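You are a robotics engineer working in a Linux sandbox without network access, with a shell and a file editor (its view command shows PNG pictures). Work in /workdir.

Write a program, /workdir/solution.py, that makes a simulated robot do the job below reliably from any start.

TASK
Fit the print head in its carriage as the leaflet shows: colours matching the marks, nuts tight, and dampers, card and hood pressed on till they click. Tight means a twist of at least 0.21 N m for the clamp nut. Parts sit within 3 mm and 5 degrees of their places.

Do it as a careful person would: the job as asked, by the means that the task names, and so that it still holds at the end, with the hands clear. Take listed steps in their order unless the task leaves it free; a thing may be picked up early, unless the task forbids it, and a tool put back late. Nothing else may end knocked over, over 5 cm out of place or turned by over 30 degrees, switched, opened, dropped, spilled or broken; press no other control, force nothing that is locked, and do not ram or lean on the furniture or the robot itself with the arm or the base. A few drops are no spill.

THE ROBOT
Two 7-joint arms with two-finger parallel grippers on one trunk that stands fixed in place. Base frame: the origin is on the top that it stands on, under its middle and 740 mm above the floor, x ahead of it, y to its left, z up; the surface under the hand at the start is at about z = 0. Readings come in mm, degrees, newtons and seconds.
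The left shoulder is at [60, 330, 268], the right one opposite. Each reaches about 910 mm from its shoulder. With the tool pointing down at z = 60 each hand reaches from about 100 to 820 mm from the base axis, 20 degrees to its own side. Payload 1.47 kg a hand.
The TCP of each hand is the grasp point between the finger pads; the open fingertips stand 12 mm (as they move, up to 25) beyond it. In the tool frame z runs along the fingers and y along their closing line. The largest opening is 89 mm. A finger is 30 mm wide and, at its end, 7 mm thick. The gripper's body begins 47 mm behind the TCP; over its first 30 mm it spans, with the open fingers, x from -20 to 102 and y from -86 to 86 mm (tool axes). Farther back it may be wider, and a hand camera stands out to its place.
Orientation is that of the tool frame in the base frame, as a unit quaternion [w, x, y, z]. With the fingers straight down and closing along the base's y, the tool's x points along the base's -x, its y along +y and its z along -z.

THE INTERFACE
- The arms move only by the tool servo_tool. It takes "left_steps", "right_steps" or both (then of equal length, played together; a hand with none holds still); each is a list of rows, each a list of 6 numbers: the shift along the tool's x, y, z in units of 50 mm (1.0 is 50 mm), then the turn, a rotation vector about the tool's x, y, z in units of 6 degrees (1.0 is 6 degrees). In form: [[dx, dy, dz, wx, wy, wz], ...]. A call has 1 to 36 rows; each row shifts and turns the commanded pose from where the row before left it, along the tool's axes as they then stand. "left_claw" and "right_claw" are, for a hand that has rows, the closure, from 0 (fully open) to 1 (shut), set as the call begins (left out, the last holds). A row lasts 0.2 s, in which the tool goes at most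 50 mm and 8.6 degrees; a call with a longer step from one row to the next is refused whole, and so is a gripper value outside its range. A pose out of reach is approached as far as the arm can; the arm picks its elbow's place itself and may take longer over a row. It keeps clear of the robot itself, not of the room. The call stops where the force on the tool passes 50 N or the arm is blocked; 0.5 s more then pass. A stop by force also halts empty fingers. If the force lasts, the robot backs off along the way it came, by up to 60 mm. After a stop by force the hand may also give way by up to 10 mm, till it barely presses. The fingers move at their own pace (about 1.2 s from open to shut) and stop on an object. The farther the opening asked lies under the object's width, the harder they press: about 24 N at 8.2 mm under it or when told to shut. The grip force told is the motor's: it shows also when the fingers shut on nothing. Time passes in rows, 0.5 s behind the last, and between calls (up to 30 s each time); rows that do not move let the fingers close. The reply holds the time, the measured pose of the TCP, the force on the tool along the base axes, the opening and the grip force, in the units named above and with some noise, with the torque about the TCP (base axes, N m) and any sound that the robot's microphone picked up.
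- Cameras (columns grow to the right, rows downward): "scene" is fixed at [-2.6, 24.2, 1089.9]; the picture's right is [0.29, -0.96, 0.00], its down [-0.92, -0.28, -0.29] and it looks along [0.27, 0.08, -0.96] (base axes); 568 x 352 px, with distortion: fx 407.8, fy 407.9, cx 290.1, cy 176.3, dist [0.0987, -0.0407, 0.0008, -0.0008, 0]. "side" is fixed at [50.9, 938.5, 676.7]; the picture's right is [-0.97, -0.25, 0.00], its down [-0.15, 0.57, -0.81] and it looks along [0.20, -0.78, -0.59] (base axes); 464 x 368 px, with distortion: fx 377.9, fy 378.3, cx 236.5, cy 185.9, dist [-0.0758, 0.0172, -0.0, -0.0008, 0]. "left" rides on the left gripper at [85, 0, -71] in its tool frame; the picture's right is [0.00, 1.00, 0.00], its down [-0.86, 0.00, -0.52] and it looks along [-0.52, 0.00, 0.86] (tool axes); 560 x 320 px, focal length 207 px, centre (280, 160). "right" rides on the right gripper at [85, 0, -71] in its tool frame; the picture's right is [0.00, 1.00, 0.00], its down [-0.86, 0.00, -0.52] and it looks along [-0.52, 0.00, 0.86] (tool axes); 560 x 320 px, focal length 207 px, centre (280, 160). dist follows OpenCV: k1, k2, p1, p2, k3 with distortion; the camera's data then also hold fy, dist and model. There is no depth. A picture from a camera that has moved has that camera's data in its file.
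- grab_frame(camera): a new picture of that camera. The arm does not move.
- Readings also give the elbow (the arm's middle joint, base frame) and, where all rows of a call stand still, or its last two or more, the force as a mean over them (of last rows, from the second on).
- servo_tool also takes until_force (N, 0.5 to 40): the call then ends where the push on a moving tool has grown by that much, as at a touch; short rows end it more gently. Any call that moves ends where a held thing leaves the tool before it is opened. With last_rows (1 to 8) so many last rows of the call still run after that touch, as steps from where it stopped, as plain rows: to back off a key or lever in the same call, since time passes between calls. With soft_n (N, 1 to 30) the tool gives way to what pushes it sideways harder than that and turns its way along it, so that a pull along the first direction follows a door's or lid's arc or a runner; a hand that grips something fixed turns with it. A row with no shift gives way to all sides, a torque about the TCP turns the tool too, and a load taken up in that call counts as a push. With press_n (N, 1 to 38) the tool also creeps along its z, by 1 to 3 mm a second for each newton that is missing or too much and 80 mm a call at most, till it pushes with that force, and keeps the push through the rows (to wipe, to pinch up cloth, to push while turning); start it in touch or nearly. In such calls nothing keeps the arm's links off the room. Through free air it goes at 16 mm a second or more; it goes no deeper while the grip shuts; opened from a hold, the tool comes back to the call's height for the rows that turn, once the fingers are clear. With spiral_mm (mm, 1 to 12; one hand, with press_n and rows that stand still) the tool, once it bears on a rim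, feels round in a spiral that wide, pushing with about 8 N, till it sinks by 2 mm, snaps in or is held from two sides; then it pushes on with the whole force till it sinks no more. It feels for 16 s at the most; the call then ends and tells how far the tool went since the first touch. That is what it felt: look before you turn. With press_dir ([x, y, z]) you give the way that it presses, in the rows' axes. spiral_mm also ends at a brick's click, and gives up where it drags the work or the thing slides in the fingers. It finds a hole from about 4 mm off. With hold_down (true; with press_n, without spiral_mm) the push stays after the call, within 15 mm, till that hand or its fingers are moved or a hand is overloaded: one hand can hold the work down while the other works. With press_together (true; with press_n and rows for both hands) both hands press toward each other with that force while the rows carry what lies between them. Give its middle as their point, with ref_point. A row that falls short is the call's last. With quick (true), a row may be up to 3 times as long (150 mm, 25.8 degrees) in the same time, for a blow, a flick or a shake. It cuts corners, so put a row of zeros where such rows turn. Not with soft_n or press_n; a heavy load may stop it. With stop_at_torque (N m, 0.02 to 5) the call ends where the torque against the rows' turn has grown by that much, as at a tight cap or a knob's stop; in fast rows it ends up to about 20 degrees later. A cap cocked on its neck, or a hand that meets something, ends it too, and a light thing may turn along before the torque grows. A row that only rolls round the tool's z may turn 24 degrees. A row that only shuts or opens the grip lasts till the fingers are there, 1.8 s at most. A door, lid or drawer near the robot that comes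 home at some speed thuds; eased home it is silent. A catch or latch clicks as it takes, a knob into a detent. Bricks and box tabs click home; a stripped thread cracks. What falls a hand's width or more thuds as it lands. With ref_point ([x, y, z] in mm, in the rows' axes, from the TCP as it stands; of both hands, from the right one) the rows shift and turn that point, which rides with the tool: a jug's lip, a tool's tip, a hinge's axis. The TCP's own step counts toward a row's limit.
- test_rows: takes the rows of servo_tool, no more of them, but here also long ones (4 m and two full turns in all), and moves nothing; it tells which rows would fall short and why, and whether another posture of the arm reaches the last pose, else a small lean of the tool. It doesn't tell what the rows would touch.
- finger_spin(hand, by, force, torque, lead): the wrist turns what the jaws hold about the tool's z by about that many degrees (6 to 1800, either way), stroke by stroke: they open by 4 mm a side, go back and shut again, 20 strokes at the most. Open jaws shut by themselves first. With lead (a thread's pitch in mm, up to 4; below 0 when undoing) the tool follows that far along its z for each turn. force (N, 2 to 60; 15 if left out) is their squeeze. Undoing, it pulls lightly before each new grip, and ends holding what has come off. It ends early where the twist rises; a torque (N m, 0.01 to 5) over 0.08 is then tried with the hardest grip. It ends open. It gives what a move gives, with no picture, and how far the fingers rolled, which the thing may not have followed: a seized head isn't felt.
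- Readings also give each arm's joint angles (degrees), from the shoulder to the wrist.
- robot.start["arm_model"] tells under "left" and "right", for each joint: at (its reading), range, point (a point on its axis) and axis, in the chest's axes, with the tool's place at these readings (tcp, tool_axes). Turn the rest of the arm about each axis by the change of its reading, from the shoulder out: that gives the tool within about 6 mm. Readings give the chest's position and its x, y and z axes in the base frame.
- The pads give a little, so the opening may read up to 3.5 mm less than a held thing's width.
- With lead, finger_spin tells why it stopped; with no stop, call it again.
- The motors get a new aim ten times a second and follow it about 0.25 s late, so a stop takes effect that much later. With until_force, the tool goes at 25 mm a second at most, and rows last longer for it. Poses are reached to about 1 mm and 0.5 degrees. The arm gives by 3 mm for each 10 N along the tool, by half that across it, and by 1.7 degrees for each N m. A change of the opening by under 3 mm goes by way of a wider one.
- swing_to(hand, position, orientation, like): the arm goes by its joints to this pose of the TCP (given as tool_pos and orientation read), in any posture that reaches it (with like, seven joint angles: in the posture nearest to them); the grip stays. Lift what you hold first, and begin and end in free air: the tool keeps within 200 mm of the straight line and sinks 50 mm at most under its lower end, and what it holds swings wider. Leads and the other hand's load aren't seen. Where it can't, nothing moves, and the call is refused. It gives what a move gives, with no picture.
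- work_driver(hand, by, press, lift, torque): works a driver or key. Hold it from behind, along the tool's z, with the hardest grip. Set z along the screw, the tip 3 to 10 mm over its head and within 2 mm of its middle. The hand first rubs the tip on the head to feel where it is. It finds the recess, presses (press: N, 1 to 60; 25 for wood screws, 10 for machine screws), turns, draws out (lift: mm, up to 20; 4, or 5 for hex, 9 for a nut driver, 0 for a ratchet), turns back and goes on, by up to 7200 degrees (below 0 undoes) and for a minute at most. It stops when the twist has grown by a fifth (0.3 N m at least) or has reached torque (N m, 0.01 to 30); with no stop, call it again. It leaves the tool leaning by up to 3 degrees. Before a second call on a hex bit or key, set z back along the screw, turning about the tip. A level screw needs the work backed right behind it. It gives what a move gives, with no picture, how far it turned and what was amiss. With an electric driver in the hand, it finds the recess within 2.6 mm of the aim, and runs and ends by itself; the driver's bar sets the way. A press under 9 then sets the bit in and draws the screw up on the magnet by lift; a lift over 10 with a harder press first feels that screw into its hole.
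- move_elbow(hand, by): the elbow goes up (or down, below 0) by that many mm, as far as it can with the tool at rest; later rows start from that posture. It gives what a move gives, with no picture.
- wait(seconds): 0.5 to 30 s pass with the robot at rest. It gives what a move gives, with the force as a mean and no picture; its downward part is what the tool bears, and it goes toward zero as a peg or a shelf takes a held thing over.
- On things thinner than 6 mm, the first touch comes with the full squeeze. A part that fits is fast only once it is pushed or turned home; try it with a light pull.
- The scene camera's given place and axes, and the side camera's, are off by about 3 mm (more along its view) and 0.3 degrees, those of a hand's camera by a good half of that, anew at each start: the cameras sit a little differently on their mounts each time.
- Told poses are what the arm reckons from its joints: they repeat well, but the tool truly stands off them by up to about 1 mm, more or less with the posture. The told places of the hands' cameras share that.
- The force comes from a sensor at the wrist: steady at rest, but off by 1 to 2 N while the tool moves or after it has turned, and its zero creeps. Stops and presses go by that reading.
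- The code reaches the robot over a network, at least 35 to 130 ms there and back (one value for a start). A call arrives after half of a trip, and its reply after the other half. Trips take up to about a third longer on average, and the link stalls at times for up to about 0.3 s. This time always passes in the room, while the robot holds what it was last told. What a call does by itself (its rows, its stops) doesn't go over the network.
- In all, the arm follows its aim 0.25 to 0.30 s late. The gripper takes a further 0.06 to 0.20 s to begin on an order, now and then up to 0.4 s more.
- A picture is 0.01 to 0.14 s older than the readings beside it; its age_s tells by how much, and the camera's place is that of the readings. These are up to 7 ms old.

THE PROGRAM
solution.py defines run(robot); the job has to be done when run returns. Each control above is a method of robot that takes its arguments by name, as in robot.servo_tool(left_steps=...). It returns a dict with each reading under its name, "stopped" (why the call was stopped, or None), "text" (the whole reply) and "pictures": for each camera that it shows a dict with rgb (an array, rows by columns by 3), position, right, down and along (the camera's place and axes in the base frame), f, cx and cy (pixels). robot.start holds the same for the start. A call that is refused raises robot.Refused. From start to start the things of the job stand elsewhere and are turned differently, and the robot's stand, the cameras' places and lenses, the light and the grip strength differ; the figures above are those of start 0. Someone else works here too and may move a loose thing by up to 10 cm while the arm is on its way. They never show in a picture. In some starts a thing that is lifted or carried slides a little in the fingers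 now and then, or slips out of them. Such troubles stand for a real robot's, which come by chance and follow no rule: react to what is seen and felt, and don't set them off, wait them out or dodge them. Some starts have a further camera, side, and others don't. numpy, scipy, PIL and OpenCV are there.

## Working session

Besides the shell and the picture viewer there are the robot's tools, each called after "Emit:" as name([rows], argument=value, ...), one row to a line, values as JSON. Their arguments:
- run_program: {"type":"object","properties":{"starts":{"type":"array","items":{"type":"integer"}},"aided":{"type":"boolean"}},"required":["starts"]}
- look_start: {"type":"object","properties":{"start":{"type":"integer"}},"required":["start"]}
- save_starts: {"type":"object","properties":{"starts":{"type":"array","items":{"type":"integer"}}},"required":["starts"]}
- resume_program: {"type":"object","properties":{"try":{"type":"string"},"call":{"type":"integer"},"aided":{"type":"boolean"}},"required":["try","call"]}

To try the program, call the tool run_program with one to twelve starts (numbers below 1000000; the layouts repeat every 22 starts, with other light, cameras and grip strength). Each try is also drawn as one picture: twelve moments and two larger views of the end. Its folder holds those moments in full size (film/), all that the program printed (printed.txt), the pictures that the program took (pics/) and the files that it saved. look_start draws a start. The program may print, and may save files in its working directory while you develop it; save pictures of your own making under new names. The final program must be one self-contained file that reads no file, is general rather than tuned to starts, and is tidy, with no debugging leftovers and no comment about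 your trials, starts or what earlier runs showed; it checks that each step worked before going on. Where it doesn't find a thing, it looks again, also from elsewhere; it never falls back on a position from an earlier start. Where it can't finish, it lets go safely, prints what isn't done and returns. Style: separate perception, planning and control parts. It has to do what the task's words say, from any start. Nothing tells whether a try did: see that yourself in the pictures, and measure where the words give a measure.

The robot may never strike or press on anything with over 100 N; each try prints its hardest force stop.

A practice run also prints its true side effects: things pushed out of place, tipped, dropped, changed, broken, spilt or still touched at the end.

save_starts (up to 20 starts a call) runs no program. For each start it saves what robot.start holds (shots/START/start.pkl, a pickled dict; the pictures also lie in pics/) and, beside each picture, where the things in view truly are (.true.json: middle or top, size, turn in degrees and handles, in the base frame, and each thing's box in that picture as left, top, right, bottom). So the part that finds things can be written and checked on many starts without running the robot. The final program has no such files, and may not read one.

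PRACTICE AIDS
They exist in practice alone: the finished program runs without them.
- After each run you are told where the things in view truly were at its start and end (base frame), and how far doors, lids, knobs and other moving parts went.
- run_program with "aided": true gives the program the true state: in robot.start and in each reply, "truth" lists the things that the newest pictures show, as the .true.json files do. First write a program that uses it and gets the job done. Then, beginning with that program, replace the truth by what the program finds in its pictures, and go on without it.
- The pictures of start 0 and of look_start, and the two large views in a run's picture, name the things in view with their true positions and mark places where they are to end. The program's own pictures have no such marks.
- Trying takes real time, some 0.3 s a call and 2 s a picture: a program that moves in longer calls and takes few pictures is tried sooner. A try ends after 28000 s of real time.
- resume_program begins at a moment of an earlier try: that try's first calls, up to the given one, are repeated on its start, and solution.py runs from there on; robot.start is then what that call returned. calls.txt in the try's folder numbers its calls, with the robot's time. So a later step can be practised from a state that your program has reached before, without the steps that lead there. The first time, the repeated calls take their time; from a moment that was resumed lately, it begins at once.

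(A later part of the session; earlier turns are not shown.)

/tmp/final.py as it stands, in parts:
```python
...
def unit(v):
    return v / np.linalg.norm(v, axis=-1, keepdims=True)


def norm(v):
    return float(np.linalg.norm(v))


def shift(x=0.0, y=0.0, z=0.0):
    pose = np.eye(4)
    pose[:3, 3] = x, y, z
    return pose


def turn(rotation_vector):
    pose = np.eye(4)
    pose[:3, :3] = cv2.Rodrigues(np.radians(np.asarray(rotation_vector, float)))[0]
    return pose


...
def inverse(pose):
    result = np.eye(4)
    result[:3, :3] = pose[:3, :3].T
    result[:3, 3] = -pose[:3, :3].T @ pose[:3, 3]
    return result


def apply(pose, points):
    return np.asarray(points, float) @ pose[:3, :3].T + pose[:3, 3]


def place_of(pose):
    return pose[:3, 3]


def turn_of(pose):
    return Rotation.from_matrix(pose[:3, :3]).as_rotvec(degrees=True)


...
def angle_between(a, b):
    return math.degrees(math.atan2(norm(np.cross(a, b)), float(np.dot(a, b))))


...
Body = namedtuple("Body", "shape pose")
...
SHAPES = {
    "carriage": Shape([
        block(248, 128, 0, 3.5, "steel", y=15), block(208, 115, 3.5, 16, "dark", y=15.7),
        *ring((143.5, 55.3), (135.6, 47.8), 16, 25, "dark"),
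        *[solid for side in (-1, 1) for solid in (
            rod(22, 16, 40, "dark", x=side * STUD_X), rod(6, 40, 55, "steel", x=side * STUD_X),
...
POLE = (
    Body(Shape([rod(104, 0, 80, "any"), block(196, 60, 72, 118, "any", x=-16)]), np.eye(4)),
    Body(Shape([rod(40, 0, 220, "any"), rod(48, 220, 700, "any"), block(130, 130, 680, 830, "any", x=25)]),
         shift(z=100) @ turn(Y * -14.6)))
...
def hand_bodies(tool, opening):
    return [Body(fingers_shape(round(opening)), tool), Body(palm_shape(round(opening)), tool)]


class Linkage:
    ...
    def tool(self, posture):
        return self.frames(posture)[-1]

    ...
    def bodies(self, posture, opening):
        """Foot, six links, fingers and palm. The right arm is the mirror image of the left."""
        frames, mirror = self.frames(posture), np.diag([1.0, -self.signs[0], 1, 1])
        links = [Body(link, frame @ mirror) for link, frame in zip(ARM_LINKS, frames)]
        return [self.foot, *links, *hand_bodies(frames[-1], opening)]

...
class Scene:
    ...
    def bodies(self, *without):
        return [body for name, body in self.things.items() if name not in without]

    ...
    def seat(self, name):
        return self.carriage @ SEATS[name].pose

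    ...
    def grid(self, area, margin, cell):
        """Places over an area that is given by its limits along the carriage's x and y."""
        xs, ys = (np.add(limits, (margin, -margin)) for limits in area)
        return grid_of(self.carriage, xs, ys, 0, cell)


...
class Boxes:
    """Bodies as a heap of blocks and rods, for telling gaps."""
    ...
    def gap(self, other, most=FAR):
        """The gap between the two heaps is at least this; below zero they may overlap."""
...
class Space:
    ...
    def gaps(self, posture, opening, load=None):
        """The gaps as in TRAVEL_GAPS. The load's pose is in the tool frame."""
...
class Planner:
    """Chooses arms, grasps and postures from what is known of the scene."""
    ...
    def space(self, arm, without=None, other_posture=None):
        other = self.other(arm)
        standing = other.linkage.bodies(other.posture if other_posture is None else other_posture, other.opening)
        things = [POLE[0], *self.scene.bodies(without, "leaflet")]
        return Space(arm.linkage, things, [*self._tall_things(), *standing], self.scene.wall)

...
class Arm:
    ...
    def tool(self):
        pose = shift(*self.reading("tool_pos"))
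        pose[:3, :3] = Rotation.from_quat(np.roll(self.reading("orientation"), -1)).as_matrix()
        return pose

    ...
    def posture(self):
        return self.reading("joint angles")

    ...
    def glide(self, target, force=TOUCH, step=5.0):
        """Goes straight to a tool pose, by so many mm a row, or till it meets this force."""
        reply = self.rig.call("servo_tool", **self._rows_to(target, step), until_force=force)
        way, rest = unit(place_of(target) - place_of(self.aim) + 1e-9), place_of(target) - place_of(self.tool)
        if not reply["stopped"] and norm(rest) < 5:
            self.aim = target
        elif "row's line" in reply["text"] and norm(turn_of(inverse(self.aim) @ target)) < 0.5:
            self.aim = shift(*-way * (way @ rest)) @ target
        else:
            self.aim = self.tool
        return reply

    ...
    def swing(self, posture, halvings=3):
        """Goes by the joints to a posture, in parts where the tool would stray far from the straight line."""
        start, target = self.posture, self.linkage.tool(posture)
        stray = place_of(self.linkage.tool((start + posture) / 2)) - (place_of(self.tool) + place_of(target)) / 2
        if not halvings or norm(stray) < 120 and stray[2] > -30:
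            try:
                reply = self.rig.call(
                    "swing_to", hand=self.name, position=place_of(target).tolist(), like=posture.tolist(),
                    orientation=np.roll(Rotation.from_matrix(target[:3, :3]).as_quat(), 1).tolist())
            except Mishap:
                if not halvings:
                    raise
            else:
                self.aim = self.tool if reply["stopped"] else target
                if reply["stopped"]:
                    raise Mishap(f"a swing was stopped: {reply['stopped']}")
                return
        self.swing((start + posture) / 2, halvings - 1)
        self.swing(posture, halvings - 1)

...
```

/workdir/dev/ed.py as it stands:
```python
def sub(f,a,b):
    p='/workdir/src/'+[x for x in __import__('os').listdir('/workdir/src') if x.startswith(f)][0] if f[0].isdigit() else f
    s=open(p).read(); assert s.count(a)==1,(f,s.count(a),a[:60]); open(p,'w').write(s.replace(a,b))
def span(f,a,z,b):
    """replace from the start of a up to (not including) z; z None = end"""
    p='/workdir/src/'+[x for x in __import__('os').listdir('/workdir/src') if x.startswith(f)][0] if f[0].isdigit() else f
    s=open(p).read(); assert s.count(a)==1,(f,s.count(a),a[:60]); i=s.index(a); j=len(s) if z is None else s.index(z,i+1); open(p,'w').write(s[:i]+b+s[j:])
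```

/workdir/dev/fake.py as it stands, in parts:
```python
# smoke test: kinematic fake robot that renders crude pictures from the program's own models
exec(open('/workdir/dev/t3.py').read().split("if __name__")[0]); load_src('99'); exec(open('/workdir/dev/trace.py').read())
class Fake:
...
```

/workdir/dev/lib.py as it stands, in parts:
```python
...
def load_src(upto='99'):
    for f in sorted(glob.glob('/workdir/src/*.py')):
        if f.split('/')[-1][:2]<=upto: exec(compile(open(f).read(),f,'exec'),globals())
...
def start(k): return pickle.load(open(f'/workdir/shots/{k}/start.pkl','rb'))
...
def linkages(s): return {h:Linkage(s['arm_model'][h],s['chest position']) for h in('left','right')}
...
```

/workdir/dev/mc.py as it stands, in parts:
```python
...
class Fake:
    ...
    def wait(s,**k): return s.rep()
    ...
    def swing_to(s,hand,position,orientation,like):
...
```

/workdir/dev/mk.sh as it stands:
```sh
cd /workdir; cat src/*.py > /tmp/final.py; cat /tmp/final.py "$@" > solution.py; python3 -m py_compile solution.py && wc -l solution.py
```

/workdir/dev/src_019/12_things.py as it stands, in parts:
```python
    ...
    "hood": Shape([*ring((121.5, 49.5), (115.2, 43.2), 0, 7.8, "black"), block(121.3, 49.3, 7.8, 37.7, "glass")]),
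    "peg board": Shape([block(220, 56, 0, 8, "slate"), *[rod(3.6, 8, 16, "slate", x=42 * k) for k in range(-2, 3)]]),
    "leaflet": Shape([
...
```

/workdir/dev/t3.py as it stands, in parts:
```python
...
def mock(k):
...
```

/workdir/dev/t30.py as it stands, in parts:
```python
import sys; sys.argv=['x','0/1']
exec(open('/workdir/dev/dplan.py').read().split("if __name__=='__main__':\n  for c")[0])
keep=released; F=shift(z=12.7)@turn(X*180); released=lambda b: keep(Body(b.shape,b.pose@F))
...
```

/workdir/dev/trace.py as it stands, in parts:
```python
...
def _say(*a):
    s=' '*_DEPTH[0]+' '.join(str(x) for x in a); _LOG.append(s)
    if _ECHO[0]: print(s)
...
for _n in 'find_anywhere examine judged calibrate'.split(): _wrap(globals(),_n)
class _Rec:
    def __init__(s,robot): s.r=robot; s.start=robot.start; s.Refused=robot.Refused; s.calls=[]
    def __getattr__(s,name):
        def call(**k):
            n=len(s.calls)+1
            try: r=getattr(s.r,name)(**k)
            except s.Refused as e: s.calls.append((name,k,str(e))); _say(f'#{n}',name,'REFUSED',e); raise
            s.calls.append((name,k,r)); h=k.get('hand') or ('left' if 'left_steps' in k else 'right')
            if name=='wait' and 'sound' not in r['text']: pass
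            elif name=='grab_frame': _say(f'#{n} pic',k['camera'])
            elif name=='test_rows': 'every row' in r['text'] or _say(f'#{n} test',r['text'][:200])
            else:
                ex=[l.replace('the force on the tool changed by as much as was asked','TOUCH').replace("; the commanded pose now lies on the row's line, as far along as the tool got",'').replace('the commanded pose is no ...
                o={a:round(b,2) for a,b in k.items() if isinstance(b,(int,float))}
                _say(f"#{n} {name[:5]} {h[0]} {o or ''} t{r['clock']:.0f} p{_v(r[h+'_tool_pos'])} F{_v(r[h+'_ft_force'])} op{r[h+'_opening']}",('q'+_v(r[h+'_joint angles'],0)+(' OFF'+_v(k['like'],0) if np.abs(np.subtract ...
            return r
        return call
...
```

```bash
cd /workdir && export OMP_NUM_THREADS=1; cat > dev/t31.py <<'E'
exec(open('/workdir/dev/t3.py').read().split("if __name")[0])
st,calls=pickle.load(open('/workdir/runs/021_start0/rec.pkl','rb'))
sc,arms=mock(0); sc.things['head']=Body(SHAPES['head'],sc.seat('head')); P=Planner(sc,arms); a=arms[0]
q0,q1=(np.array(calls[i-1][2]['left_joint angles']) for i in (196,197)); arms[1].posture=np.array(calls[196][2]['right_joint angles']); print(q0,q1,calls[196][1]['like']); print(calls[196][2]['text'][:300])
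held=inverse(a.linkage.tool(q0))@shift(z=55)@sc.seat('frame'); S=P.space(a,'frame')
for f in np.linspace(0,1,13):
    q=q0+(q1-q0)*f; T=a.linkage.tool(q); pts=apply(T@held,SHAPES['frame'].points); print(round(f,2),place_of(T).round(),S.gaps(q,56,Body(SHAPES['frame'],held)).round(),pts[np.argmin(pts[:,2])].round())
for i,(n,k,r) in enumerate(calls):
    if n=='grab_frame' and 150<i<235:
        t=r.get('truth'); t=t.get('things',[]) if isinstance(t,dict) else t
        print(i+1,[(x['name'][:4],x['centre']) for x in t if x['name'][:3] in('peg','mag')])
E
python3 dev/t31.py
```

```text
[ -61.    -0.9   35.1  152.8   54.    75.1 -154.2] [ 43.3  15.2   3.5 123.9  73.3  69.5  44. ] [44.42901964399931, 15.356578388348481, 2.2203583968107523, 123.89487339113589, 73.72790135929533, 69.91873305627891, 44.0]
clock: 350.3
left_tool_pos: [238.1, -146.9, 174.5]
left_orientation: [0.206, 0.781, 0.321, -0.495]
left_ft_force: [0.5, 0.2, -1.0]
left_moment: [0.05, 0.01, -0.02]
left_opening: 56.0
left_gripper_force: 23.6
left_joint angles: [43.3, 15.2, 3.5, 123.9, 73.3, 69.5, 44.0]
left_elbow: [150.1, 240.1, 537
0.0 [342. 272. 113.] [89. 40. 40. 40. 40. 40.] [341. 132.  95.]
0.08 [356. 245. 119.] [89. 40. 40. 40. 40. 40.] [385. 129.  96.]
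0.17 [367. 216. 126.] [89. 40. 40. 40. 40. 40.] [398. 102.  94.]
0.25 [375. 183. 132.] [91. 40. 40. 40. 40. 40.] [404.  73.  91.]
0.33 [378. 149. 138.] [87. 40. 40. 40. 40. 40.] [404.  42.  87.]
0.42 [378. 112. 144.] [82. 40. 40. 40. 40. 40.] [396.  10.  82.]
0.5 [373.  75. 150.] [77. 40. 40. 40. 40. 40.] [385. -58.  77.]
0.58 [363.  37. 155.] [69. 40. 40. 40. 40. 40.] [365. -89.  69.]
0.67 [348.  -2. 159.] [61. 40. 40. 40. 40. 40.] [ 344. -117.   61.]
0.75 [328. -40. 163.] [55. 40. 40. 40. 40. 40.] [ 308. -144.   55.]
0.83 [303. -78. 167.] [52. 40. 40. 40. 40. 40.] [ 265. -167.   52.]
0.92 [ 273. -113.  171.] [52. 40. 40. 40. 40. 40.] [ 217. -188.   52.]
1.0 [ 238. -147.  175.] [57. 40. 40. 40. 40. 40.] [ 163. -205.   57.]
153 [('mage', [444.0, 65.0, 20.0]), ('peg ', [365.0, -55.0, 8.0])]
156 [('mage', [444.0, 65.0, 20.0]), ('peg ', [365.0, -55.0, 8.0])]
159 [('mage', [444.0, 65.0, 20.0]), ('peg ', [365.0, -55.0, 8.0])]
162 [('mage', [444.0, 65.0, 20.0]), ('peg ', [365.0, -55.0, 8.0])]
166 [('mage', [444.0, 65.0, 20.0]), ('peg ', [365.0, -55.0, 8.0])]
171 [('mage', [444.0, 65.0, 20.0]), ('peg ', [365.0, -55.0, 8.0])]
175 [('mage', [444.0, 65.0, 20.0]), ('peg ', [365.0, -55.0, 8.0])]
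178 [('mage', [444.0, 65.0, 20.0]), ('peg ', [365.0, -55.0, 8.0])]
184 [('mage', [444.0, 65.0, 20.0]), ('peg ', [365.0, -55.0, 8.0])]
190 [('mage', [444.0, 65.0, 20.0]), ('peg ', [365.0, -55.0, 8.0])]
195 [('mage', [444.0, 65.0, 20.0]), ('peg ', [365.0, -55.0, 8.0])]
199 [('mage', [442.0, 72.0, 20.0]), ('peg ', [312.0, -72.0, 8.0])]
208 [('mage', [442.0, 72.0, 20.0]), ('peg ', [312.0, -72.0, 8.0])]
211 [('mage', [442.0, 72.0, 20.0]), ('peg ', [312.0, -72.0, 8.0])]
214 [('mage', [442.0, 72.0, 20.0]), ('peg ', [312.0, -72.0, 8.0])]
218 [('mage', [442.0, 72.0, 20.0]), ('peg ', [312.0, -72.0, 8.0])]
223 [('mage', [442.0, 72.0, 20.0]), ('peg ', [312.0, -72.0, 8.0])]
228 [('mage', [442.0, 72.0, 20.0]), ('peg ', [312.0, -72.0, 8.0])]
234 [('mage', [442.0, 72.0, 20.0]), ('peg ', [312.0, -72.0, 8.0])]
```

```bash
cd /workdir && export OMP_NUM_THREADS=1; cat > dev/t32.py <<'E'
exec(open('/workdir/dev/t31.py').read().split("for f in")[0].replace('print(','(lambda *a:0)('))
T0,T1=a.linkage.tool(q0),a.linkage.tool(q1); r=turn_of(inverse(T0)@T1); print('turn',norm(r))
mg,pb=Boxes([sc.things['magenta']]),Boxes([sc.things['peg board']])
def rep(name,Ts):
    B=[Boxes([Body(SHAPES['frame'],T@held)]) for T in Ts]; H=[Boxes(hand_bodies(T,56)) for T in Ts]
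    print(name,'frame',[round(min(b.gap(x,200) for b in B)) for x in (mg,pb)],round(min(b.lowest for b in B)),'hand',[round(min(b.gap(x,200) for b in H)) for x in (mg,pb)])
F=np.linspace(0,1,40)
for nm,rr in (('short',r),('long',r*(1-360/norm(r)))): rep(nm,[shift(*place_of(T1-T0)*f)@T0@turn(rr*f) for f in F])
rep('joint',[a.linkage.tool(q0+(q1-q0)*f) for f in F])
rep('same speed',[a.linkage.tool(q0+np.clip(q1-q0,-200*f,200*f)) for f in F])
print([ (i+1,calls[i][2]['clock']) for i in range(193,200)])
E
python3 dev/t32.py; sed -n '195,199p' runs/021_start0/calls.txt | cut -c1-250; ls runs/021_start0/film; python3 - <<'E'
import pickle,cv2,numpy as np
st,calls=pickle.load(open('/workdir/runs/021_start0/rec.pkl','rb'))
ims=[calls[i-1][2]['pictures']['left']['rgb'][:,:,::-1] for i in (190,195,199,208)]
cv2.imwrite('/workdir/v/m.png',np.vstack([np.hstack(ims[:2]),np.hstack(ims[2:])]))
E
```

```text
turn 159.1186405841349
short frame [81, 35] 28 hand [114, 94]
long frame [100, 95] 57 hand [94, 68]
joint frame [58, 48] 51 hand [71, 84]
same speed frame [92, 98] 56 hand [85, 93]
195 344.3 s servo_tool
196 350.3 s swing_to
197 351.4 s wait
198 351.5 s grab_frame
199 354.9 s servo_tool
00_0s.png
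01_18s.png
02_38s.png
03_65s.png
04_94s.png
05_118s.png
06_159s.png
07_202s.png
08_265s.png
09_331s.png
10_419s.png
11_499s.pngTraceback (most recent call last):
  File "/workdir/dev/t32.py", line 11, in <module>
    print([ (i+1,calls[i][2]['clock']) for i in range(193,200)])
                 ~~~~~~~~~~~^^^^^^^^^
KeyError: 'clock'
```

View /workdir/v/m.png

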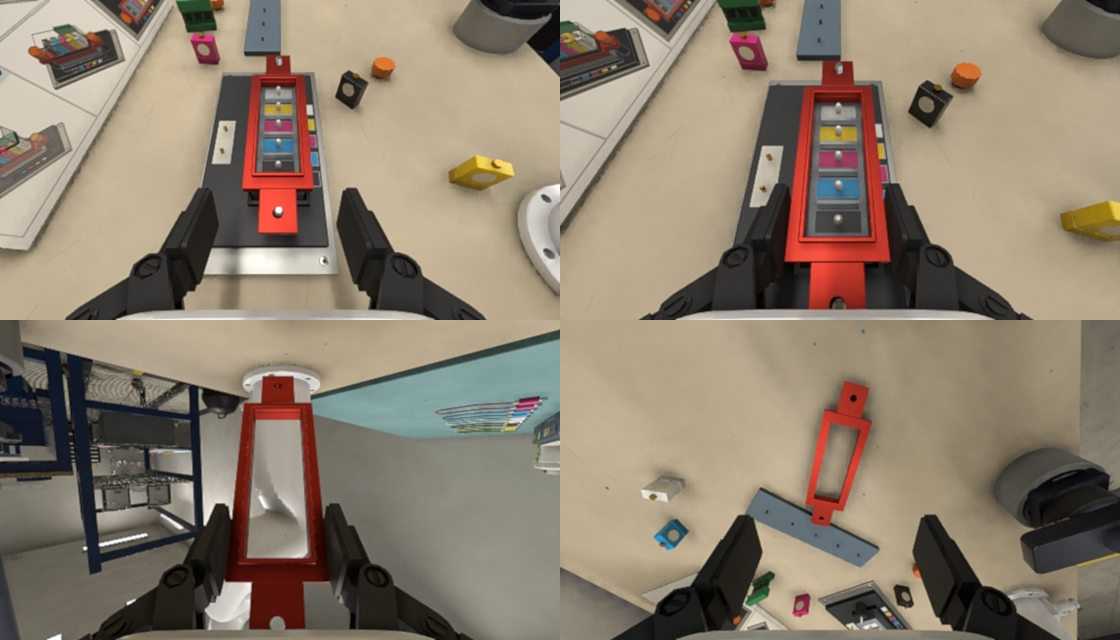

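```bash
cd /workdir && export OMP_NUM_THREADS=1; cat dev/refusals.py | head -20; cat > dev/t33.py <<'E'
import pickle,glob,numpy as np
D=[]
for f in sorted(glob.glob('/workdir/runs/0[12]*/rec.pkl')):
    try: st,calls=pickle.load(open(f,'rb'))
    except Exception: continue
    rd=dict(st); prev=None
    for i,(n,k,r) in enumerate(calls):
        if n=='swing_to' and 'like' in k:
            h=k['hand']; o='left' if h=='right' else 'right'
            D.append(dict(f=f[14:-8],i=i+1,h=h,q0=np.array(rd[h+'_joint angles']),like=np.array(k['like']),qo=np.array(rd[o+'_joint angles']),op=rd[h+'_opening'],prev=prev,q1=None if isinstance(r,str) else np.array(r[h+'_joint angles']),dt=None if isinstance(r,str) else r['clock']-rd['clock'],text=r if isinstance(r,str) else [l for l in r['text'].split('\n') if not l.startswith(('left','right','chest','clock'))]))
        if isinstance(r,dict): rd.update(r)
        prev=n if isinstance(r,dict) else 'ref'
pickle.dump(D,open('/tmp/swings.pkl','wb')); print(len(D))
from collections import Counter
print(Counter(str(d['text'])[:100] for d in D).most_common(12))
import matplotlib; matplotlib.use('Agg'); import matplotlib.pyplot as plt
S=[d for d in D if d['prev']=='swing_to' and d['q1'] is not None]
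plt.figure(figsize=(11,6)); plt.plot([np.abs(d['q1']-d['q0']).max() for d in S],[d['dt'] for d in S],'.',ms=3); plt.plot([198],[6.0],'rx'); plt.ylim(0,10); plt.grid(); plt.savefig('/workdir/v/m.png')
E
python3 dev/t33.py
```

```text
exec(open('/workdir/dev/lib.py').read()); load_src('39')
out=[]
for f in sorted(glob.glob('/workdir/runs/'+sys.argv[1]+'/rec.pkl')):
    st,calls=pickle.load(open(f,'rb')); rd=dict(st); K=linkages(st)
    for n,(name,k,r) in enumerate(calls,1):
        if not isinstance(r,str) and r.get('heard') and name not in('servo_tool',): print(f.split('/')[-2],n,name,r['heard'])
        if name=='swing_to':
            h=k['hand']; o='left' if h=='right' else 'right'
            out.append((f.split('/')[-2],n,isinstance(r,str),h,np.array(k['like']),rd[h+'_opening'],np.array(rd[o+'_joint angles']),rd[o+'_opening'],np.array(rd[h+'_joint angles'])))
        if not isinstance(r,str): rd.update({a:b for a,b in r.items() if a!='pictures'})
pickle.dump(out,open('/tmp/sw.pkl','wb'))
rows=[]
for run,n,ref,h,q,op,q2,op2,q0 in out:
    o='left' if h=='right' else 'right'; A=K[h].bodies(q,op); B=K[o].bodies(q2,op2)
    g=Boxes(A[2:]).gap(Boxes(B),120); s=Boxes(A[6:]).gap(Boxes(A[:4]),120); p=Boxes(A[2:]).gap(Boxes(POLE),120)
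    if ref or g<60 or s<35 or p<20:
        pr=min((Boxes([a]).gap(Boxes([b]),200),i,j) for i,a in enumerate(A) for j,b in enumerate(B))
        ps=min((Boxes([a]).gap(Boxes([b]),200),i+6,j) for i,a in enumerate(A[6:]) for j,b in enumerate(A[:4]))
        rows.append((ref,round(g),pr[1:],round(s),ps[1:],round(p),run[4:],n))
seen=set()
9417
[('[]', 9216), ('it found no way there; nothing moved', 188), ("['stopped (left hand): the held thing left the tool; the commanded pose is now the measured one']", 6), ("['stopped (right hand): the held thing left the tool; the commanded pose is now the measured one']", 4), ("['heard: thud', 'stopped (right hand): the held thing left the tool; the commanded pose is now the m", 3)]Traceback (most recent call last):
  File "/workdir/dev/t33.py", line 16, in <module>
    import matplotlib; matplotlib.use('Agg'); import matplotlib.pyplot as plt
    ^^^^^^^^^^^^^^^^^
ModuleNotFoundError: No module named 'matplotlib'
```

View /workdir/v/m.png

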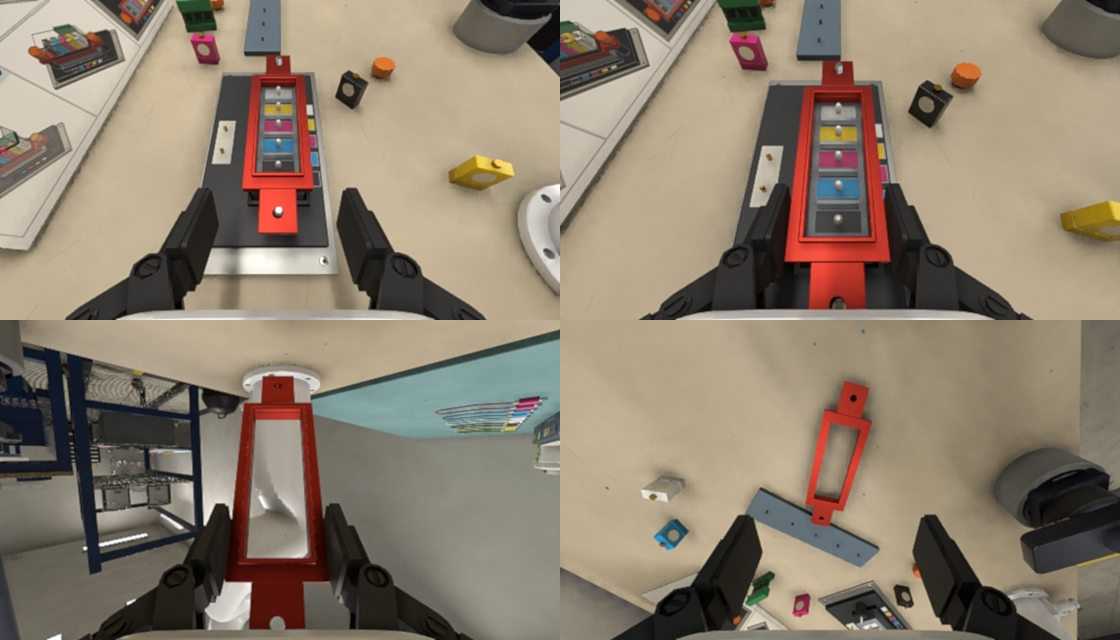

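```bash
cd /workdir && export OMP_NUM_THREADS=1; cat > dev/t34.py <<'E'
exec(open('/workdir/dev/lib.py').read()); load_src('39'); K=linkages(start(0))
D=pickle.load(open('/tmp/swings.pkl','rb')); S=[d for d in D if d['prev']=='swing_to' and d['q1'] is not None and not d['text']]
im=np.full((500,1000,3),255,np.uint8)
for y in range(10): cv2.line(im,(0,499-y*50),(999,499-y*50),(220,220,220))
for x in range(0,340,50): cv2.line(im,(x*3,0),(x*3,499),(220,220,220))
for d in S: cv2.circle(im,(int(np.abs(d['q1']-d['q0']).max()*3),int(499-d['dt']*50)),1,(200,0,0) if np.argmax(np.abs(d['q1']-d['q0']))==6 else (0,150,0),-1)
cv2.circle(im,(198*3,499-300),4,(0,0,255),-1); cv2.imwrite('/workdir/v/m.png',im)
E
python3 dev/t34.py
```

```text
(no output)
```

View /workdir/v/m.png

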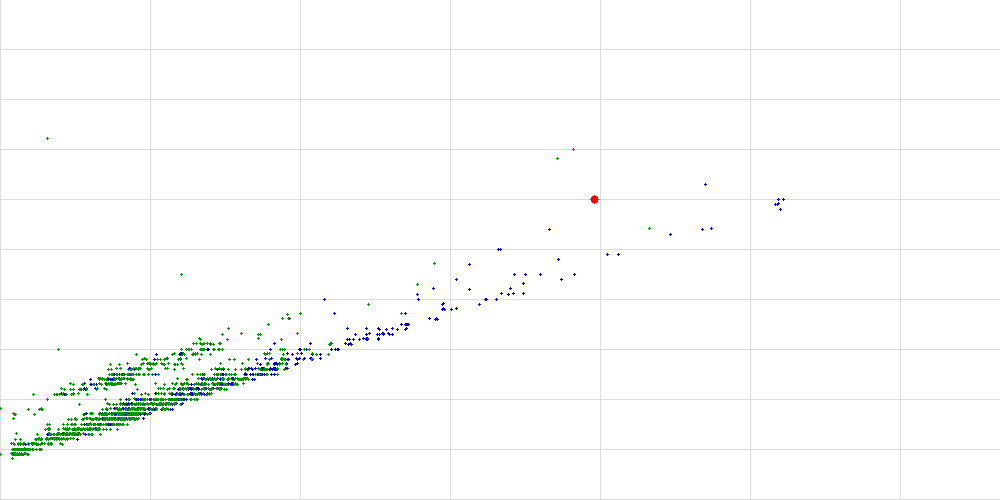

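```bash
cd /workdir && export OMP_NUM_THREADS=1; python3 - <<'E'
import pickle,numpy as np
np.set_printoptions(precision=2,suppress=True,linewidth=170)
D=pickle.load(open('/tmp/swings.pkl','rb'))
for d in D:
    if d['q1'] is not None and d['text']:
        w=d['like']-d['q0']; f=(d['q1']-d['q0'])@w/(w@w); print(d['f'],d['i'],round(f,2),w.round(),(d['q1']-d['q0']-f*w).round(1))
st,calls=pickle.load(open('/workdir/runs/021_start0/rec.pkl','rb'))
open('/workdir/solution.py','w').write(f'''
def run(robot):
    t=robot.wait(seconds=0.5)['clock']
    r=robot.swing_to(**{calls[196][1]!r}); print(r['clock']-t,r['left_joint angles'],r['stopped'])
''')
E
```

```text
010_start18 313 1.01 [ 50.  38.  10. -51.  -1.  13. -28.] [-0.2  0.1  0.4 -0.2 -0.6  0.4  0.6]
010_start7 88 0.38 [  9.  -9.  -6.  11.  -7. -14.   7.] [-0.5 -0.2  0.6  0.2 -0.  -0.3 -0.1]
010_start7 373 0.88 [ 43.  23.   5. -42.  -1.  19.  56.] [-0.1  0.3  0.7 -0.5  0.3  0.7 -0.7]
014_start54 350 1.0 [  9. -26.   9.  19.  -2.   7.   9.] [-1.6 -0.1  1.8  0.1  0.7 -0.1 -0.4]
014_start60 81 0.46 [ 32. -18.  12.   9.   1.  10.  73.] [ 1.5 -0.  -2.1 -0.1 -1.1 -0.3 -0.2]
014_start60 107 1.0 [  0. -16.  34.  13.  -7.  -3.  63.] [ 2.1  0.  -2.3 -0.  -1.5 -0.1  1.1]
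015_start107 83 1.0 [ 34. -46.  -1.  45.  -0.   1.  60.] [ 0.1 -0.  -0.1  0.   0.1  0.1 -0.1]
015_start107 232 0.07 [-12.  49.  24. -72.   5.  24. -27.] [ 0.5 -0.1 -0.4 -0.5 -0.4 -0.1  0.4]
015_start99 387 0.41 [-28.  68.  -2. -28.   1. -40. 174.] [-0.6  0.3  0.5 -0.1 -0.2  0.5 -0.1]
016_start108 267 0.8 [ 21. -74.  -2. 101.   4. -27. 175.] [-0.1 -0.1 -0.   0.3  0.4 -0.4 -0.3]
019_start3 428 0.98 [ -15.  -49.  -47.   61.   10.  -15. -160.] [-9.  -0.1  8.7  0.6  1.3 -0.6 -1.3]
020_start21 390 0.01 [ -17.   10.    2.   -6.   -0.   29. -192.] [ 0.6 -0.6 -0.   0.8 -1.3 -0.7 -0.2]
021_start11 183 0.85 [ 46.   4.  -6. -11.  -3.   7.  88.] [-1.5  0.   2.4 -0.3  0.3  0.4  0.9]
```

Emit:
resume_program(try="021_start0", call=195, aided=true)

```text
start 0: the program ran to its end; ended at 348 s after 2 calls; force stops 0; side effects: ph frame is still touched; picture: runs/022_start0/film.png
truly, at the start (base frame, mm): print head middle [212.0, 418.0, 17.0], turned 77.0 degrees; clamp frame middle [463.0, 281.0, 7.0], turned -81.0 degrees; clamp nut middle [197.0, 96.0, 10.0], turned -7.0 degrees; clamp nut middle [454.0, -87.0, 10.0], turned 122.0 degrees; black damper middle [252.0, 146.0, 20.0], turned -139.0 degrees; cyan damper middle [498.0, -191.0, 20.0], turned -12.0 degrees; magenta damper middle [444.0, 65.0, 20.0], turned -96.0 degrees; yellow damper middle [147.0, 260.0, 20.0], turned -108.0 degrees; white damper middle [434.0, -251.0, 20.0], turned 48.0 degrees; driver card middle [470.0, -19.0, 23.0], turned 8.0 degrees; damper hood middle [389.0, 517.0, 19.0], turned 92.0 degrees; print head leaflet middle [642.0, 110.0, 133.0], turned -93.0 degrees; peg board middle [365.0, -55.0, 8.0], turned -90.0 degrees
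truly, at the end (base frame, mm): print head middle [340.0, 219.0, 33.0], turned -90.0 degrees; clamp frame middle [231.0, -153.0, 122.0], turned -166.0 degrees; clamp nut middle [197.0, 96.0, 10.0], turned -7.0 degrees; clamp nut middle [454.0, -87.0, 10.0], turned 122.0 degrees; black damper middle [252.0, 146.0, 20.0], turned -139.0 degrees; cyan damper middle [498.0, -191.0, 20.0], turned -12.0 degrees; magenta damper middle [442.0, 67.0, 20.0], turned -103.0 degrees; yellow damper middle [147.0, 260.0, 20.0], turned -108.0 degrees; white damper middle [434.0, -251.0, 20.0], turned 48.0 degrees; driver card middle [470.0, -19.0, 23.0], turned 8.0 degrees; damper hood middle [389.0, 517.0, 19.0], turned 92.0 degrees; peg board middle [364.0, -55.0, 8.0], turned -90.0 degrees
6.100000000000023 [43.6, 15.2, 3.2, 124.0, 73.5, 69.5, 43.9] None
```

```bash
cd /workdir && export OMP_NUM_THREADS=1; cat > dev/t35.py <<'E'
exec(open('/workdir/dev/lib.py').read()); load_src('39'); K=linkages(start(0))
D=pickle.load(open('/tmp/swings.pkl','rb'))
def feat(d):
    k=K[d['h']]; o=K['left' if d['h']=='right' else 'right']; Q=[d['q0']+(d['like']-d['q0'])*f for f in np.linspace(0,1,15)]; P=np.array([place_of(k.tool(q)) for q in Q])
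    u=unit(P[-1]-P[0]+1e-9); t=np.clip((P-P[0])@u,0,norm(P[-1]-P[0])); stray=np.linalg.norm(P-P[0]-t[:,None]*u,axis=1).max()
    B=[[Boxes([b]) for b in k.bodies(q,d['op'])] for q in Q]; O=Boxes([*o.bodies(d['qo'],88),*POLE])
    s=min((b[i].gap(b[j],150),i,j) for b in B for i in range(5,9) for j in range(0,min(i-2,5)))
    return f"{d['f']} #{d['i']} {d['h'][0]} op{d['op']:.0f} {d['q0'].round().astype(int).tolist()}>{d['like'].round().astype(int).tolist()} stray{stray:.0f} sink{min(P[0,2],P[-1,2])-P[:,2].min():.0f} self{s[0]:.0f}{s[1:]} oth{min(x.gap(O,150) for b in B for x in b[2:]):.0f}".replace(', ',',')
ex=lambda d:d['dt']-.8-np.abs(d['q1']-d['q0']).max()/50
if __name__=='__main__':
  for a,b,c in zip(D,D[1:],D[2:]):
    if a['q1'] is None and b['q1'] is not None and c['q1'] is not None and np.allclose(a['like'],c['like']): print('REF',feat(a),'%.1f %.1f'%(ex(b),ex(c)))
  for d in D:
    if d['f']=='021_start0' and d['i']==197: print(feat(d))
  print()
  for d in D:
    if d['prev']=='swing_to' and d['q1'] is not None and d['f']>'015' and ex(d)>1.0: print('%.1f'%ex(d),feat(d))
E
python3 dev/t35.py | cut -c1-170 | head -70
```

```text
REF 010_start0 #56 l op44 [31,-30,-35,157,114,-28,-87]>[28,-27,-23,158,75,-5,-79] stray25 sink0 self61(5,2) oth150 0.1 0.1
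REF 010_start1 #250 r op30 [-62,12,38,146,-63,-5,-141]>[17,21,3,160,65,-61,0] stray93 sink0 self67(5,0) oth150 1.4 0.2
REF 010_start10 #56 l op44 [32,-32,-30,160,115,-29,-74]>[27,-29,-19,160,77,-5,-13] stray22 sink0 self52(5,2) oth150 -0.0 0.1
REF 010_start10 #65 l op44 [22,-28,-15,160,76,-4,-13]>[26,-30,-25,159,116,-27,-77] stray24 sink0 self56(5,2) oth150 0.1 -0.1
REF 010_start10 #98 l op44 [29,-31,-28,160,116,-28,-76]>[27,-28,-19,160,77,-5,-13] stray24 sink0 self52(5,2) oth150 0.0 0.1
REF 010_start10 #167 l op28 [84,-29,-38,161,110,-19,-114]>[58,-29,-26,161,73,3,-104] stray6 sink0 self45(5,2) oth150 0.1 -0.0
REF 010_start10 #290 l op30 [108,-30,-42,158,109,-22,-99]>[77,-28,-27,159,73,2,-90] stray6 sink0 self55(5,2) oth144 0.1 -0.0
REF 010_start18 #245 l op30 [65,-33,-24,160,118,-25,-53]>[53,-33,-15,161,80,0,-56] stray17 sink0 self54(5,2) oth150 0.1 -0.0
REF 010_start18 #463 r op50 [-18,-15,32,147,-113,-20,121]>[8,-1,21,131,-76,4,101] stray7 sink0 self96(5,2) oth150 0.0 0.0
REF 010_start3 #90 l op28 [35,-22,-39,148,109,-29,-60]>[9,-8,-27,138,73,-5,-40] stray7 sink0 self92(5,2) oth150 0.3 0.2
REF 010_start4 #57 l op44 [24,-26,-29,162,115,-21,-34]>[24,-25,-20,161,77,0,-46] stray22 sink0 self46(5,2) oth150 0.3 -0.1
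REF 010_start7 #57 l op44 [35,-29,-31,158,115,-28,84]>[31,-27,-21,159,76,-5,93] stray22 sink0 self57(5,2) oth150 0.4 0.0
REF 010_start7 #181 l op28 [81,-32,-44,161,106,-22,-107]>[55,-31,-29,161,70,2,-99] stray8 sink0 self47(5,2) oth150 0.2 0.0
REF 013_start50 #255 r op30 [113,-24,-18,144,117,-21,-12]>[100,-12,-12,132,87,-1,-49] stray7 sink0 self114(5,2) oth57 0.1 -0.1
REF 013_start50 #258 r op30 [103,-12,-15,132,88,-2,-51]>[86,1,-6,120,57,19,-86] stray15 sink0 self148(5,2) oth32 -0.0 0.0
REF 013_start50 #299 l op30 [61,-32,-28,158,116,-27,-109]>[51,-31,-18,159,78,-1,-107] stray19 sink0 self58(5,2) oth150 0.0 -0.1
REF 013_start57 #56 l op44 [50,-28,-44,158,108,-24,-18]>[43,-27,-31,159,70,-2,12] stray21 sink0 self56(5,2) oth150 0.4 -0.0
REF 013_start57 #328 l op30 [91,-33,-25,160,118,-27,-83]>[70,-31,-16,160,79,-2,-31] stray6 sink0 self56(5,2) oth149 0.0 -0.0
REF 013_start59 #435 r op12 [87,-13,-3,135,97,-20,83]>[71,-12,-6,127,67,12,69] stray10 sink0 self149(5,2) oth86 -0.0 -0.0
REF 014_start51 #136 l op89 [88,-51,5,113,-50,106,118]>[70,-76,21,109,-21,90,110] stray11 sink0 self137(8,4) oth94 0.1 0.7
REF 015_start101 #327 r op30 [39,11,11,122,24,62,36]>[30,16,27,139,81,52,-148] stray4 sink0 self107(5,2) oth46 0.2 0.1
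REF 020_start11 #466 r op14 [52,22,12,119,62,45,-123]>[72,49,-5,71,20,103,20] stray44 sink1 self150(5,0) oth57 0.3 0.1
REF 020_start7 #288 r op89 [70,45,-2,68,29,66,-3]>[76,-17,2,124,8,49,164] stray35 sink0 self150(5,0) oth14 0.4 0.1
REF 021_start0 #139 l op56 [38,6,-3,135,63,73,-140]>[37,13,-4,134,71,82,32] stray1 sink0 self147(5,2) oth126 0.2 -0.0
REF 021_start0 #230 l op56 [23,26,24,125,66,54,-140]>[48,47,0,79,49,110,40] stray28 sink0 self149(8,4) oth107 0.3 -0.1
REF 021_start11 #113 l op56 [4,9,-3,124,39,96,-148]>[-4,28,3,101,-2,116,0] stray12 sink2 self145(8,4) oth150 0.1 0.0
REF 021_start11 #149 l op56 [29,37,-38,94,10,115,164]>[-4,37,3,94,-2,121,0] stray8 sink6 self103(8,4) oth150 0.2 0.1
REF 021_start12 #144 l op56 [-77,17,17,119,23,99,-156]>[-65,23,4,117,28,107,20] stray0 sink0 self133(8,4) oth150 0.1 -0.1
REF 021_start12 #264 l op56 [-77,14,22,132,20,75,-156]>[-63,31,-1,108,32,124,20] stray12 sink0 self114(8,4) oth150 0.2 -0.1
REF 021_start2 #114 r op56 [-8,21,5,115,34,94,-151]>[-38,51,-4,62,7,132,4] stray48 sink0 self108(8,4) oth150 0.1 -0.0
REF 021_start2 #148 r op56 [-54,48,21,77,-8,102,-167]>[-64,51,2,74,39,134,32] stray26 sink0 self88(8,4) oth150 0.2 0.0
REF 021_start21 #151 r op56 [-9,21,5,115,34,94,-151]>[-37,52,-5,61,8,132,4] stray49 sink0 self106(8,4) oth150 0.1 0.0
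REF 021_start21 #184 r op56 [-55,51,26,74,-12,104,-166]>[-63,51,0,73,40,135,32] stray29 sink0 self87(8,4) oth150 0.3 -0.1
REF 021_start21 #312 l op56 [98,43,-29,97,-2,101,156]>[53,39,-2,75,10,137,8] stray10 sink0 self93(8,4) oth58 0.2 0.0
REF 021_start7 #171 l op56 [-30,51,-31,69,9,125,162]>[-48,51,0,69,-4,132,-4] stray6 sink4 self78(8,4) oth150 0.1 0.0
REF 021_start7 #260 l op56 [-105,36,33,95,2,111,-157]>[-48,51,0,69,-4,132,-4] stray12 sink8 self108(8,4) oth150 0.2 -0.0
021_start0 #197 l op56 [-61,-1,35,153,54,75,-154]>[44,15,2,124,74,70,44] stray78 sink0 self79(5,2) oth131

1.1 015_start101 #98 r op56 [20,-35,0,132,0,83,21]>[51,1,-2,108,1,71,48] stray28 sink0 self150(5,0) oth150
1.2 015_start102 #181 l op40 [17,-19,-5,152,-1,47,-98]>[75,4,1,134,0,42,-104] stray63 sink0 self119(5,2) oth66
1.1 015_start103 #94 r op89 [18,-35,2,132,1,83,119]>[68,41,-1,84,31,56,80] stray108 sink0 self150(5,0) oth47
1.2 015_start106 #235 r op42 [64,23,2,101,-1,56,-23]>[18,-1,-10,138,0,43,-52] stray75 sink0 self143(5,2) oth77
1.1 016_start123 #69 l op89 [96,-52,3,143,2,89,65]>[43,-13,1,122,1,70,12] stray53 sink0 self112(8,1) oth29
1.1 016_start123 #131 r op56 [21,-35,-1,132,0,83,20]>[49,2,0,106,0,71,34] stray29 sink0 self150(5,0) oth150
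1.0 016_start92 #303 l op26 [-39,-35,-1,132,-1,83,13]>[16,5,2,131,0,45,-12] stray72 sink0 self150(5,0) oth139
1.0 016_start98 #141 r op89 [-2,-35,1,132,1,83,119]>[28,13,0,122,0,45,148] stray42 sink0 self150(5,0) oth150
1.0 019_start11 #126 r op89 [-2,-52,1,143,1,89,143]>[35,-13,1,121,0,72,138] stray33 sink0 self116(8,1) oth150
1.1 019_start12 #563 l op42 [32,-34,0,162,0,52,122]>[85,4,-6,121,1,54,108] stray48 sink0 self93(5,2) oth28
1.1 019_start3 #130 r op0 [-20,-35,0,132,0,83,-28]>[25,2,0,107,0,71,-8] stray47 sink0 self150(5,0) oth150
1.0 019_start6 #134 r op0 [19,-52,0,143,0,89,25]>[71,22,4,95,-2,63,76] stray105 sink0 self138(5,2) oth64
1.0 019_start6 #214 r op88 [18,-52,1,143,1,89,165]>[82,10,-5,112,1,58,136] stray85 sink0 self107(8,1) oth71
6.1 020_start11 #133 r op44 [125,-34,43,94,-44,92,-46]>[113,-42,28,87,-42,110,-32] stray18 sink0 self138(8,4) oth86
1.0 020_start11 #712 l op88 [-22,-35,1,132,1,83,162]>[19,14,-6,119,2,47,132] stray46 sink0 self150(5,0) oth150
1.0 020_start2 #661 r op24 [28,-4,3,140,0,45,77]>[52,16,2,116,-1,48,84] stray15 sink0 self144(5,2) oth150
1.8 021_start21 #251 r op68 [55,78,13,24,9,141,24]>[55,58,11,43,7,136,20] stray4 sink0 self77(8,4) oth13
1.0 021_start7 #227 l op56 [62,12,-8,119,-30,100,152]>[-82,30,5,98,11,116,12] stray92 sink6 self123(8,4) oth150
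```

```bash
cd /workdir && export OMP_NUM_THREADS=1; cat > dev/t36.py <<'E'
exec(open('/workdir/dev/t35.py').read().split("if __name")[0])
def tip(d):
    k=K[d['h']]; G=[k.tool(d['q0']+(d['like']-d['q0'])*f)[2,:3] for f in (0,.5,1)]
    return round(angle_between(G[1],G[0]+G[2]),1),round(angle_between(G[0],G[2]))
print('ref',[(tip(a),int(a['op'])) for a,b,c in zip(D,D[1:],D[2:]) if a['q1'] is None and b['q1'] is not None and c['q1'] is not None and np.allclose(a['like'],c['like'])])
print([tip(d) for d in D if d['f']=='021_start0' and d['i']==197])
A=[(tip(d),ex(d),d) for d in D if d['q1'] is not None and not d['text'] and d['f']>'015']
for lo,hi in ((0,2),(2,5),(5,10),(10,15),(15,20),(20,25),(25,30),(30,40),(40,99)):
    e=np.array([x for t,x,d in A if lo<=t[0]<hi]); e2=np.array([x for t,x,d in A if lo<=t[0]<hi and d['prev'] in('swing_to','servo_tool')])
    print(lo,len(e),len(e2),np.percentile(e2,[10,50,90,100]) if len(e2) else '')
print([(t,round(x,1),int(d['op']),d['prev'][:2]) for t,x,d in A if t[0]>25])
E
python3 dev/t36.py | sed 's/np.float64//g'
```

```text
ref [((4.0, 17), 44), ((40.2, 90), 30), ((5.2, 28), 44), ((5.4, 29), 44), ((5.4, 29), 44), ((3.4, 16), 28), ((3.8, 16), 30), ((4.5, 22), 30), ((4.1, 11), 50), ((4.2, 12), 28), ((4.3, 22), 44), ((3.6, 15), 44), ((3.9, 17), 27), ((6.6, 49), 30), ((6.3, 47), 30), ((4.4, 21), 30), ((3.2, 14), 44), ((4.6, 24), 30), ((3.6, 21), 12), ((5.0, 29), 88), ((41.4, 85), 30), ((44.9, 90), 13), ((2.5, 35), 88), ((65.6, 132), 56), ((69.5, 130), 56), ((59.3, 125), 55), ((68.1, 132), 55), ((66.7, 132), 56), ((68.2, 132), 56), ((61.3, 125), 56), ((68.4, 132), 56), ((61.2, 125), 56), ((69.1, 132), 56), ((65.2, 132), 56), ((67.2, 132), 55), ((66.2, 132), 55)]
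[(63.0, 125)]
0 4895 2199 [-0.04  0.08  0.78  6.08]
2 459 269 [-0.04  0.09  0.81  3.3 ]
5 281 155 [-0.05  0.07  0.45  2.78]
10 111 71 [-0.04  0.1   0.82  2.98]
15 43 28 [-0.09  0.04  0.43  4.56]
20 30 23 [-0.05  0.03  0.13  0.82]
25 22 19 [-0.06  0.1   0.56  0.75]
30 26 26 [-0.01  0.24  0.56  1.34]
40 32 32 [-0.03  0.27  1.04  2.57]
[((50.4, 17), (2.6), 27, 'se'), ((32.3, 45), (-0.1), 27, 'sw'), ((29.3, 96), (0.5), 30, 'sw'), ((31.8, 45), (-0.0), 45, 'se'), ((39.7, 90), (0.8), 14, 'se'), ((41.9, 90), (0.5), 27, 'sw'), ((42.4, 90), (0.7), 30, 'sw'), ((26.8, 56), (0.2), 66, 're'), ((25.8, 56), (0.3), 66, 're'), ((59.0, 60), (-0.0), 30, 'se'), ((44.3, 90), (0.3), 14, 'se'), ((26.8, 90), (0.2), 29, 'sw'), ((31.7, 30), (0.0), 66, 'se'), ((28.5, 50), (0.3), 37, 'se'), ((33.9, 90), (0.6), 30, 'sw'), ((44.7, 90), (0.5), 49, 'sw'), ((37.5, 90), (1.3), 29, 'se'), ((52.8, 90), (1.0), 27, 'se'), ((26.6, 60), (-0.0), 40, 'sw'), ((36.2, 10), (0.0), 44, 'se'), ((25.8, 49), (-0.0), 37, 'se'), ((47.4, 90), (0.4), 27, 'se'), ((32.4, 68), (0.3), 44, 'sw'), ((39.3, 70), (-0.0), 88, 'sw'), ((42.7, 45), (-0.0), 29, 'se'), ((27.5, 30), (-0.0), 64, 'se'), ((36.7, 90), (0.3), 49, 'sw'), ((38.0, 60), (0.2), 27, 'sw'), ((40.3, 90), (0.9), 14, 'se'), ((51.8, 45), (-0.0), 46, 'se'), ((45.1, 90), (0.3), 44, 'sw'), ((35.2, 71), (0.5), 27, 'se'), ((34.1, 30), (-0.0), 44, 'se'), ((47.9, 90), (0.9), 49, 'sw'), ((25.3, 5), (-0.1), 64, 'sw'), ((27.2, 25), (0.0), 88, 'gr'), ((44.1, 90), (1.0), 14, 'se'), ((28.7, 60), (0.7), 56, 'se'), ((43.3, 85), (-0.0), 72, 'se'), ((63.0, 125), (1.2), 56, 'se'), ((36.2, 35), (-0.1), 88, 'sw'), ((44.8, 83), (0.0), 72, 'se'), ((36.2, 72), (0.4), 68, 'se'), ((37.2, 65), (0.3), 68, 'se'), ((41.4, 85), (0.1), 72, 'se'), ((27.1, 77), (0.0), 68, 'sw'), ((38.7, 36), (0.0), 72, 'se'),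 ((26.2, 45), (0.7), 55, 'se'), ((49.8, 60), (0.0), 72, 'se'), ((56.5, 125), (1.2), 56, 'se'), ((30.2, 65), (0.3), 68, 'se'), ((71.3, 40), (-0.1), 72, 'se'), ((62.5, 125), (0.6), 56, 'sw'), ((30.9, 80), (0.3), 68, 'se'), ((43.1, 45), (-0.1), 72, 'se'), ((37.1, 60), (0.1), 71, 'se'), ((33.9, 65), (0.5), 68, 'se'), ((36.8, 70), (0.0), 71, 'se'), ((29.4, 87), (-0.1), 68, 'sw'), ((25.1, 65), (0.3), 68, 'se'), ((45.9, 85), (0.0), 71, 'se'), ((49.3, 60), (0.0), 72, 'se'), ((33.7, 65), (0.4), 68, 'se'), ((37.0, 70), (0.0), 72, 'se'), ((28.1, 87), (-0.0), 68, 'sw'), ((41.4, 65), (0.3), 56, 'sw'), ((27.7, 49), (0.1), 68, 'sw'), ((25.9, 60), (0.1), 72, 'se'), ((27.0, 72), (0.1), 68, 'sw'), ((49.6, 60), (0.1), 72, 'se'), ((61.4, 125), (0.8), 55, 'sw'), ((34.3, 62), (0.3), 68, 'se'), ((46.9, 85), (0.0), 72, 'se'), ((29.3, 72), (0.3), 68, 'se'), ((49.6, 60), (0.1), 72, 'se'), ((58.8, 125), (1.0), 55, 'sw'), ((33.1, 61), (0.0), 68, 'sw'), ((58.3, 60), (0.0), 72, 'se'), ((29.4, 72), (0.3), 68, 'se')]
```

```bash
cd /workdir && export OMP_NUM_THREADS=1; python3 - <<'E'
exec(open('dev/ed.py').read())
span('40','        """Goes by the joints to a posture, in parts','            try:\n                reply = self.rig.call(\n','''        """Goes by the joints to a posture. Where the tool would stray or tip much on the way, it goes in parts,
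        so that the robot needs no detour of its own."""
        start = self.posture
        first, halfway, target = (self.linkage.tool(each) for each in (start, (start + posture) / 2, posture))
        stray = place_of(halfway - (first + target) / 2)
        tip = angle_between(halfway[2, :3], first[2, :3] + target[2, :3])
        if not halvings or norm(stray) < 120 and stray[2] > -30 and tip < 15:
''')
sub('dev/trace.py',"            n=len(s.calls)+1\n","            n=len(s.calls)+1; cpu=_tm.process_time()-_T[0]\n")
sub('dev/trace.py',"            if name=='wait' and","""            if name=='swing_to' and not r['stopped']:
                ex=r['clock']-_T[1]['clock']-min(cpu,30)-.8-np.abs(np.subtract(r[h+'_joint angles'],_T[1][h+'_joint angles'])).max()/50
                if ex>.45: _say(f'SLOW {ex:.1f} cpu {cpu:.1f} #{n}')
            _T[1].update(r); _T[0]=_tm.process_time()
            if name=='wait' and""")
sub('dev/trace.py',"class _Rec:\n    def __init__(s,robot): ","_T=[0,{}]\nclass _Rec:\n    def __init__(s,robot): _T[1].update(robot.start); ")
E
sh dev/mk.sh dev/trace.py; timeout 500 python3 dev/fake.py 1 | cut -c1-400
```

```text
2385 solution.py
All parts are fitted.
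[[0.0, 0.0, 0.0], [0.1, 0.0, 0.0], [0.1, 0.0, 0.0], [0.1, 0.0, 0.0], [0.1, 0.0, 0.2], [0.2, 0.0, 0.1], [0.3, 0.0, 0.3], [0.3, 0.0, 0.1], [0.1, 0.0, 0.3], [0.0, 0.0, 0.0], [0.1, 0.0, 0.0]] 110.689199707
```

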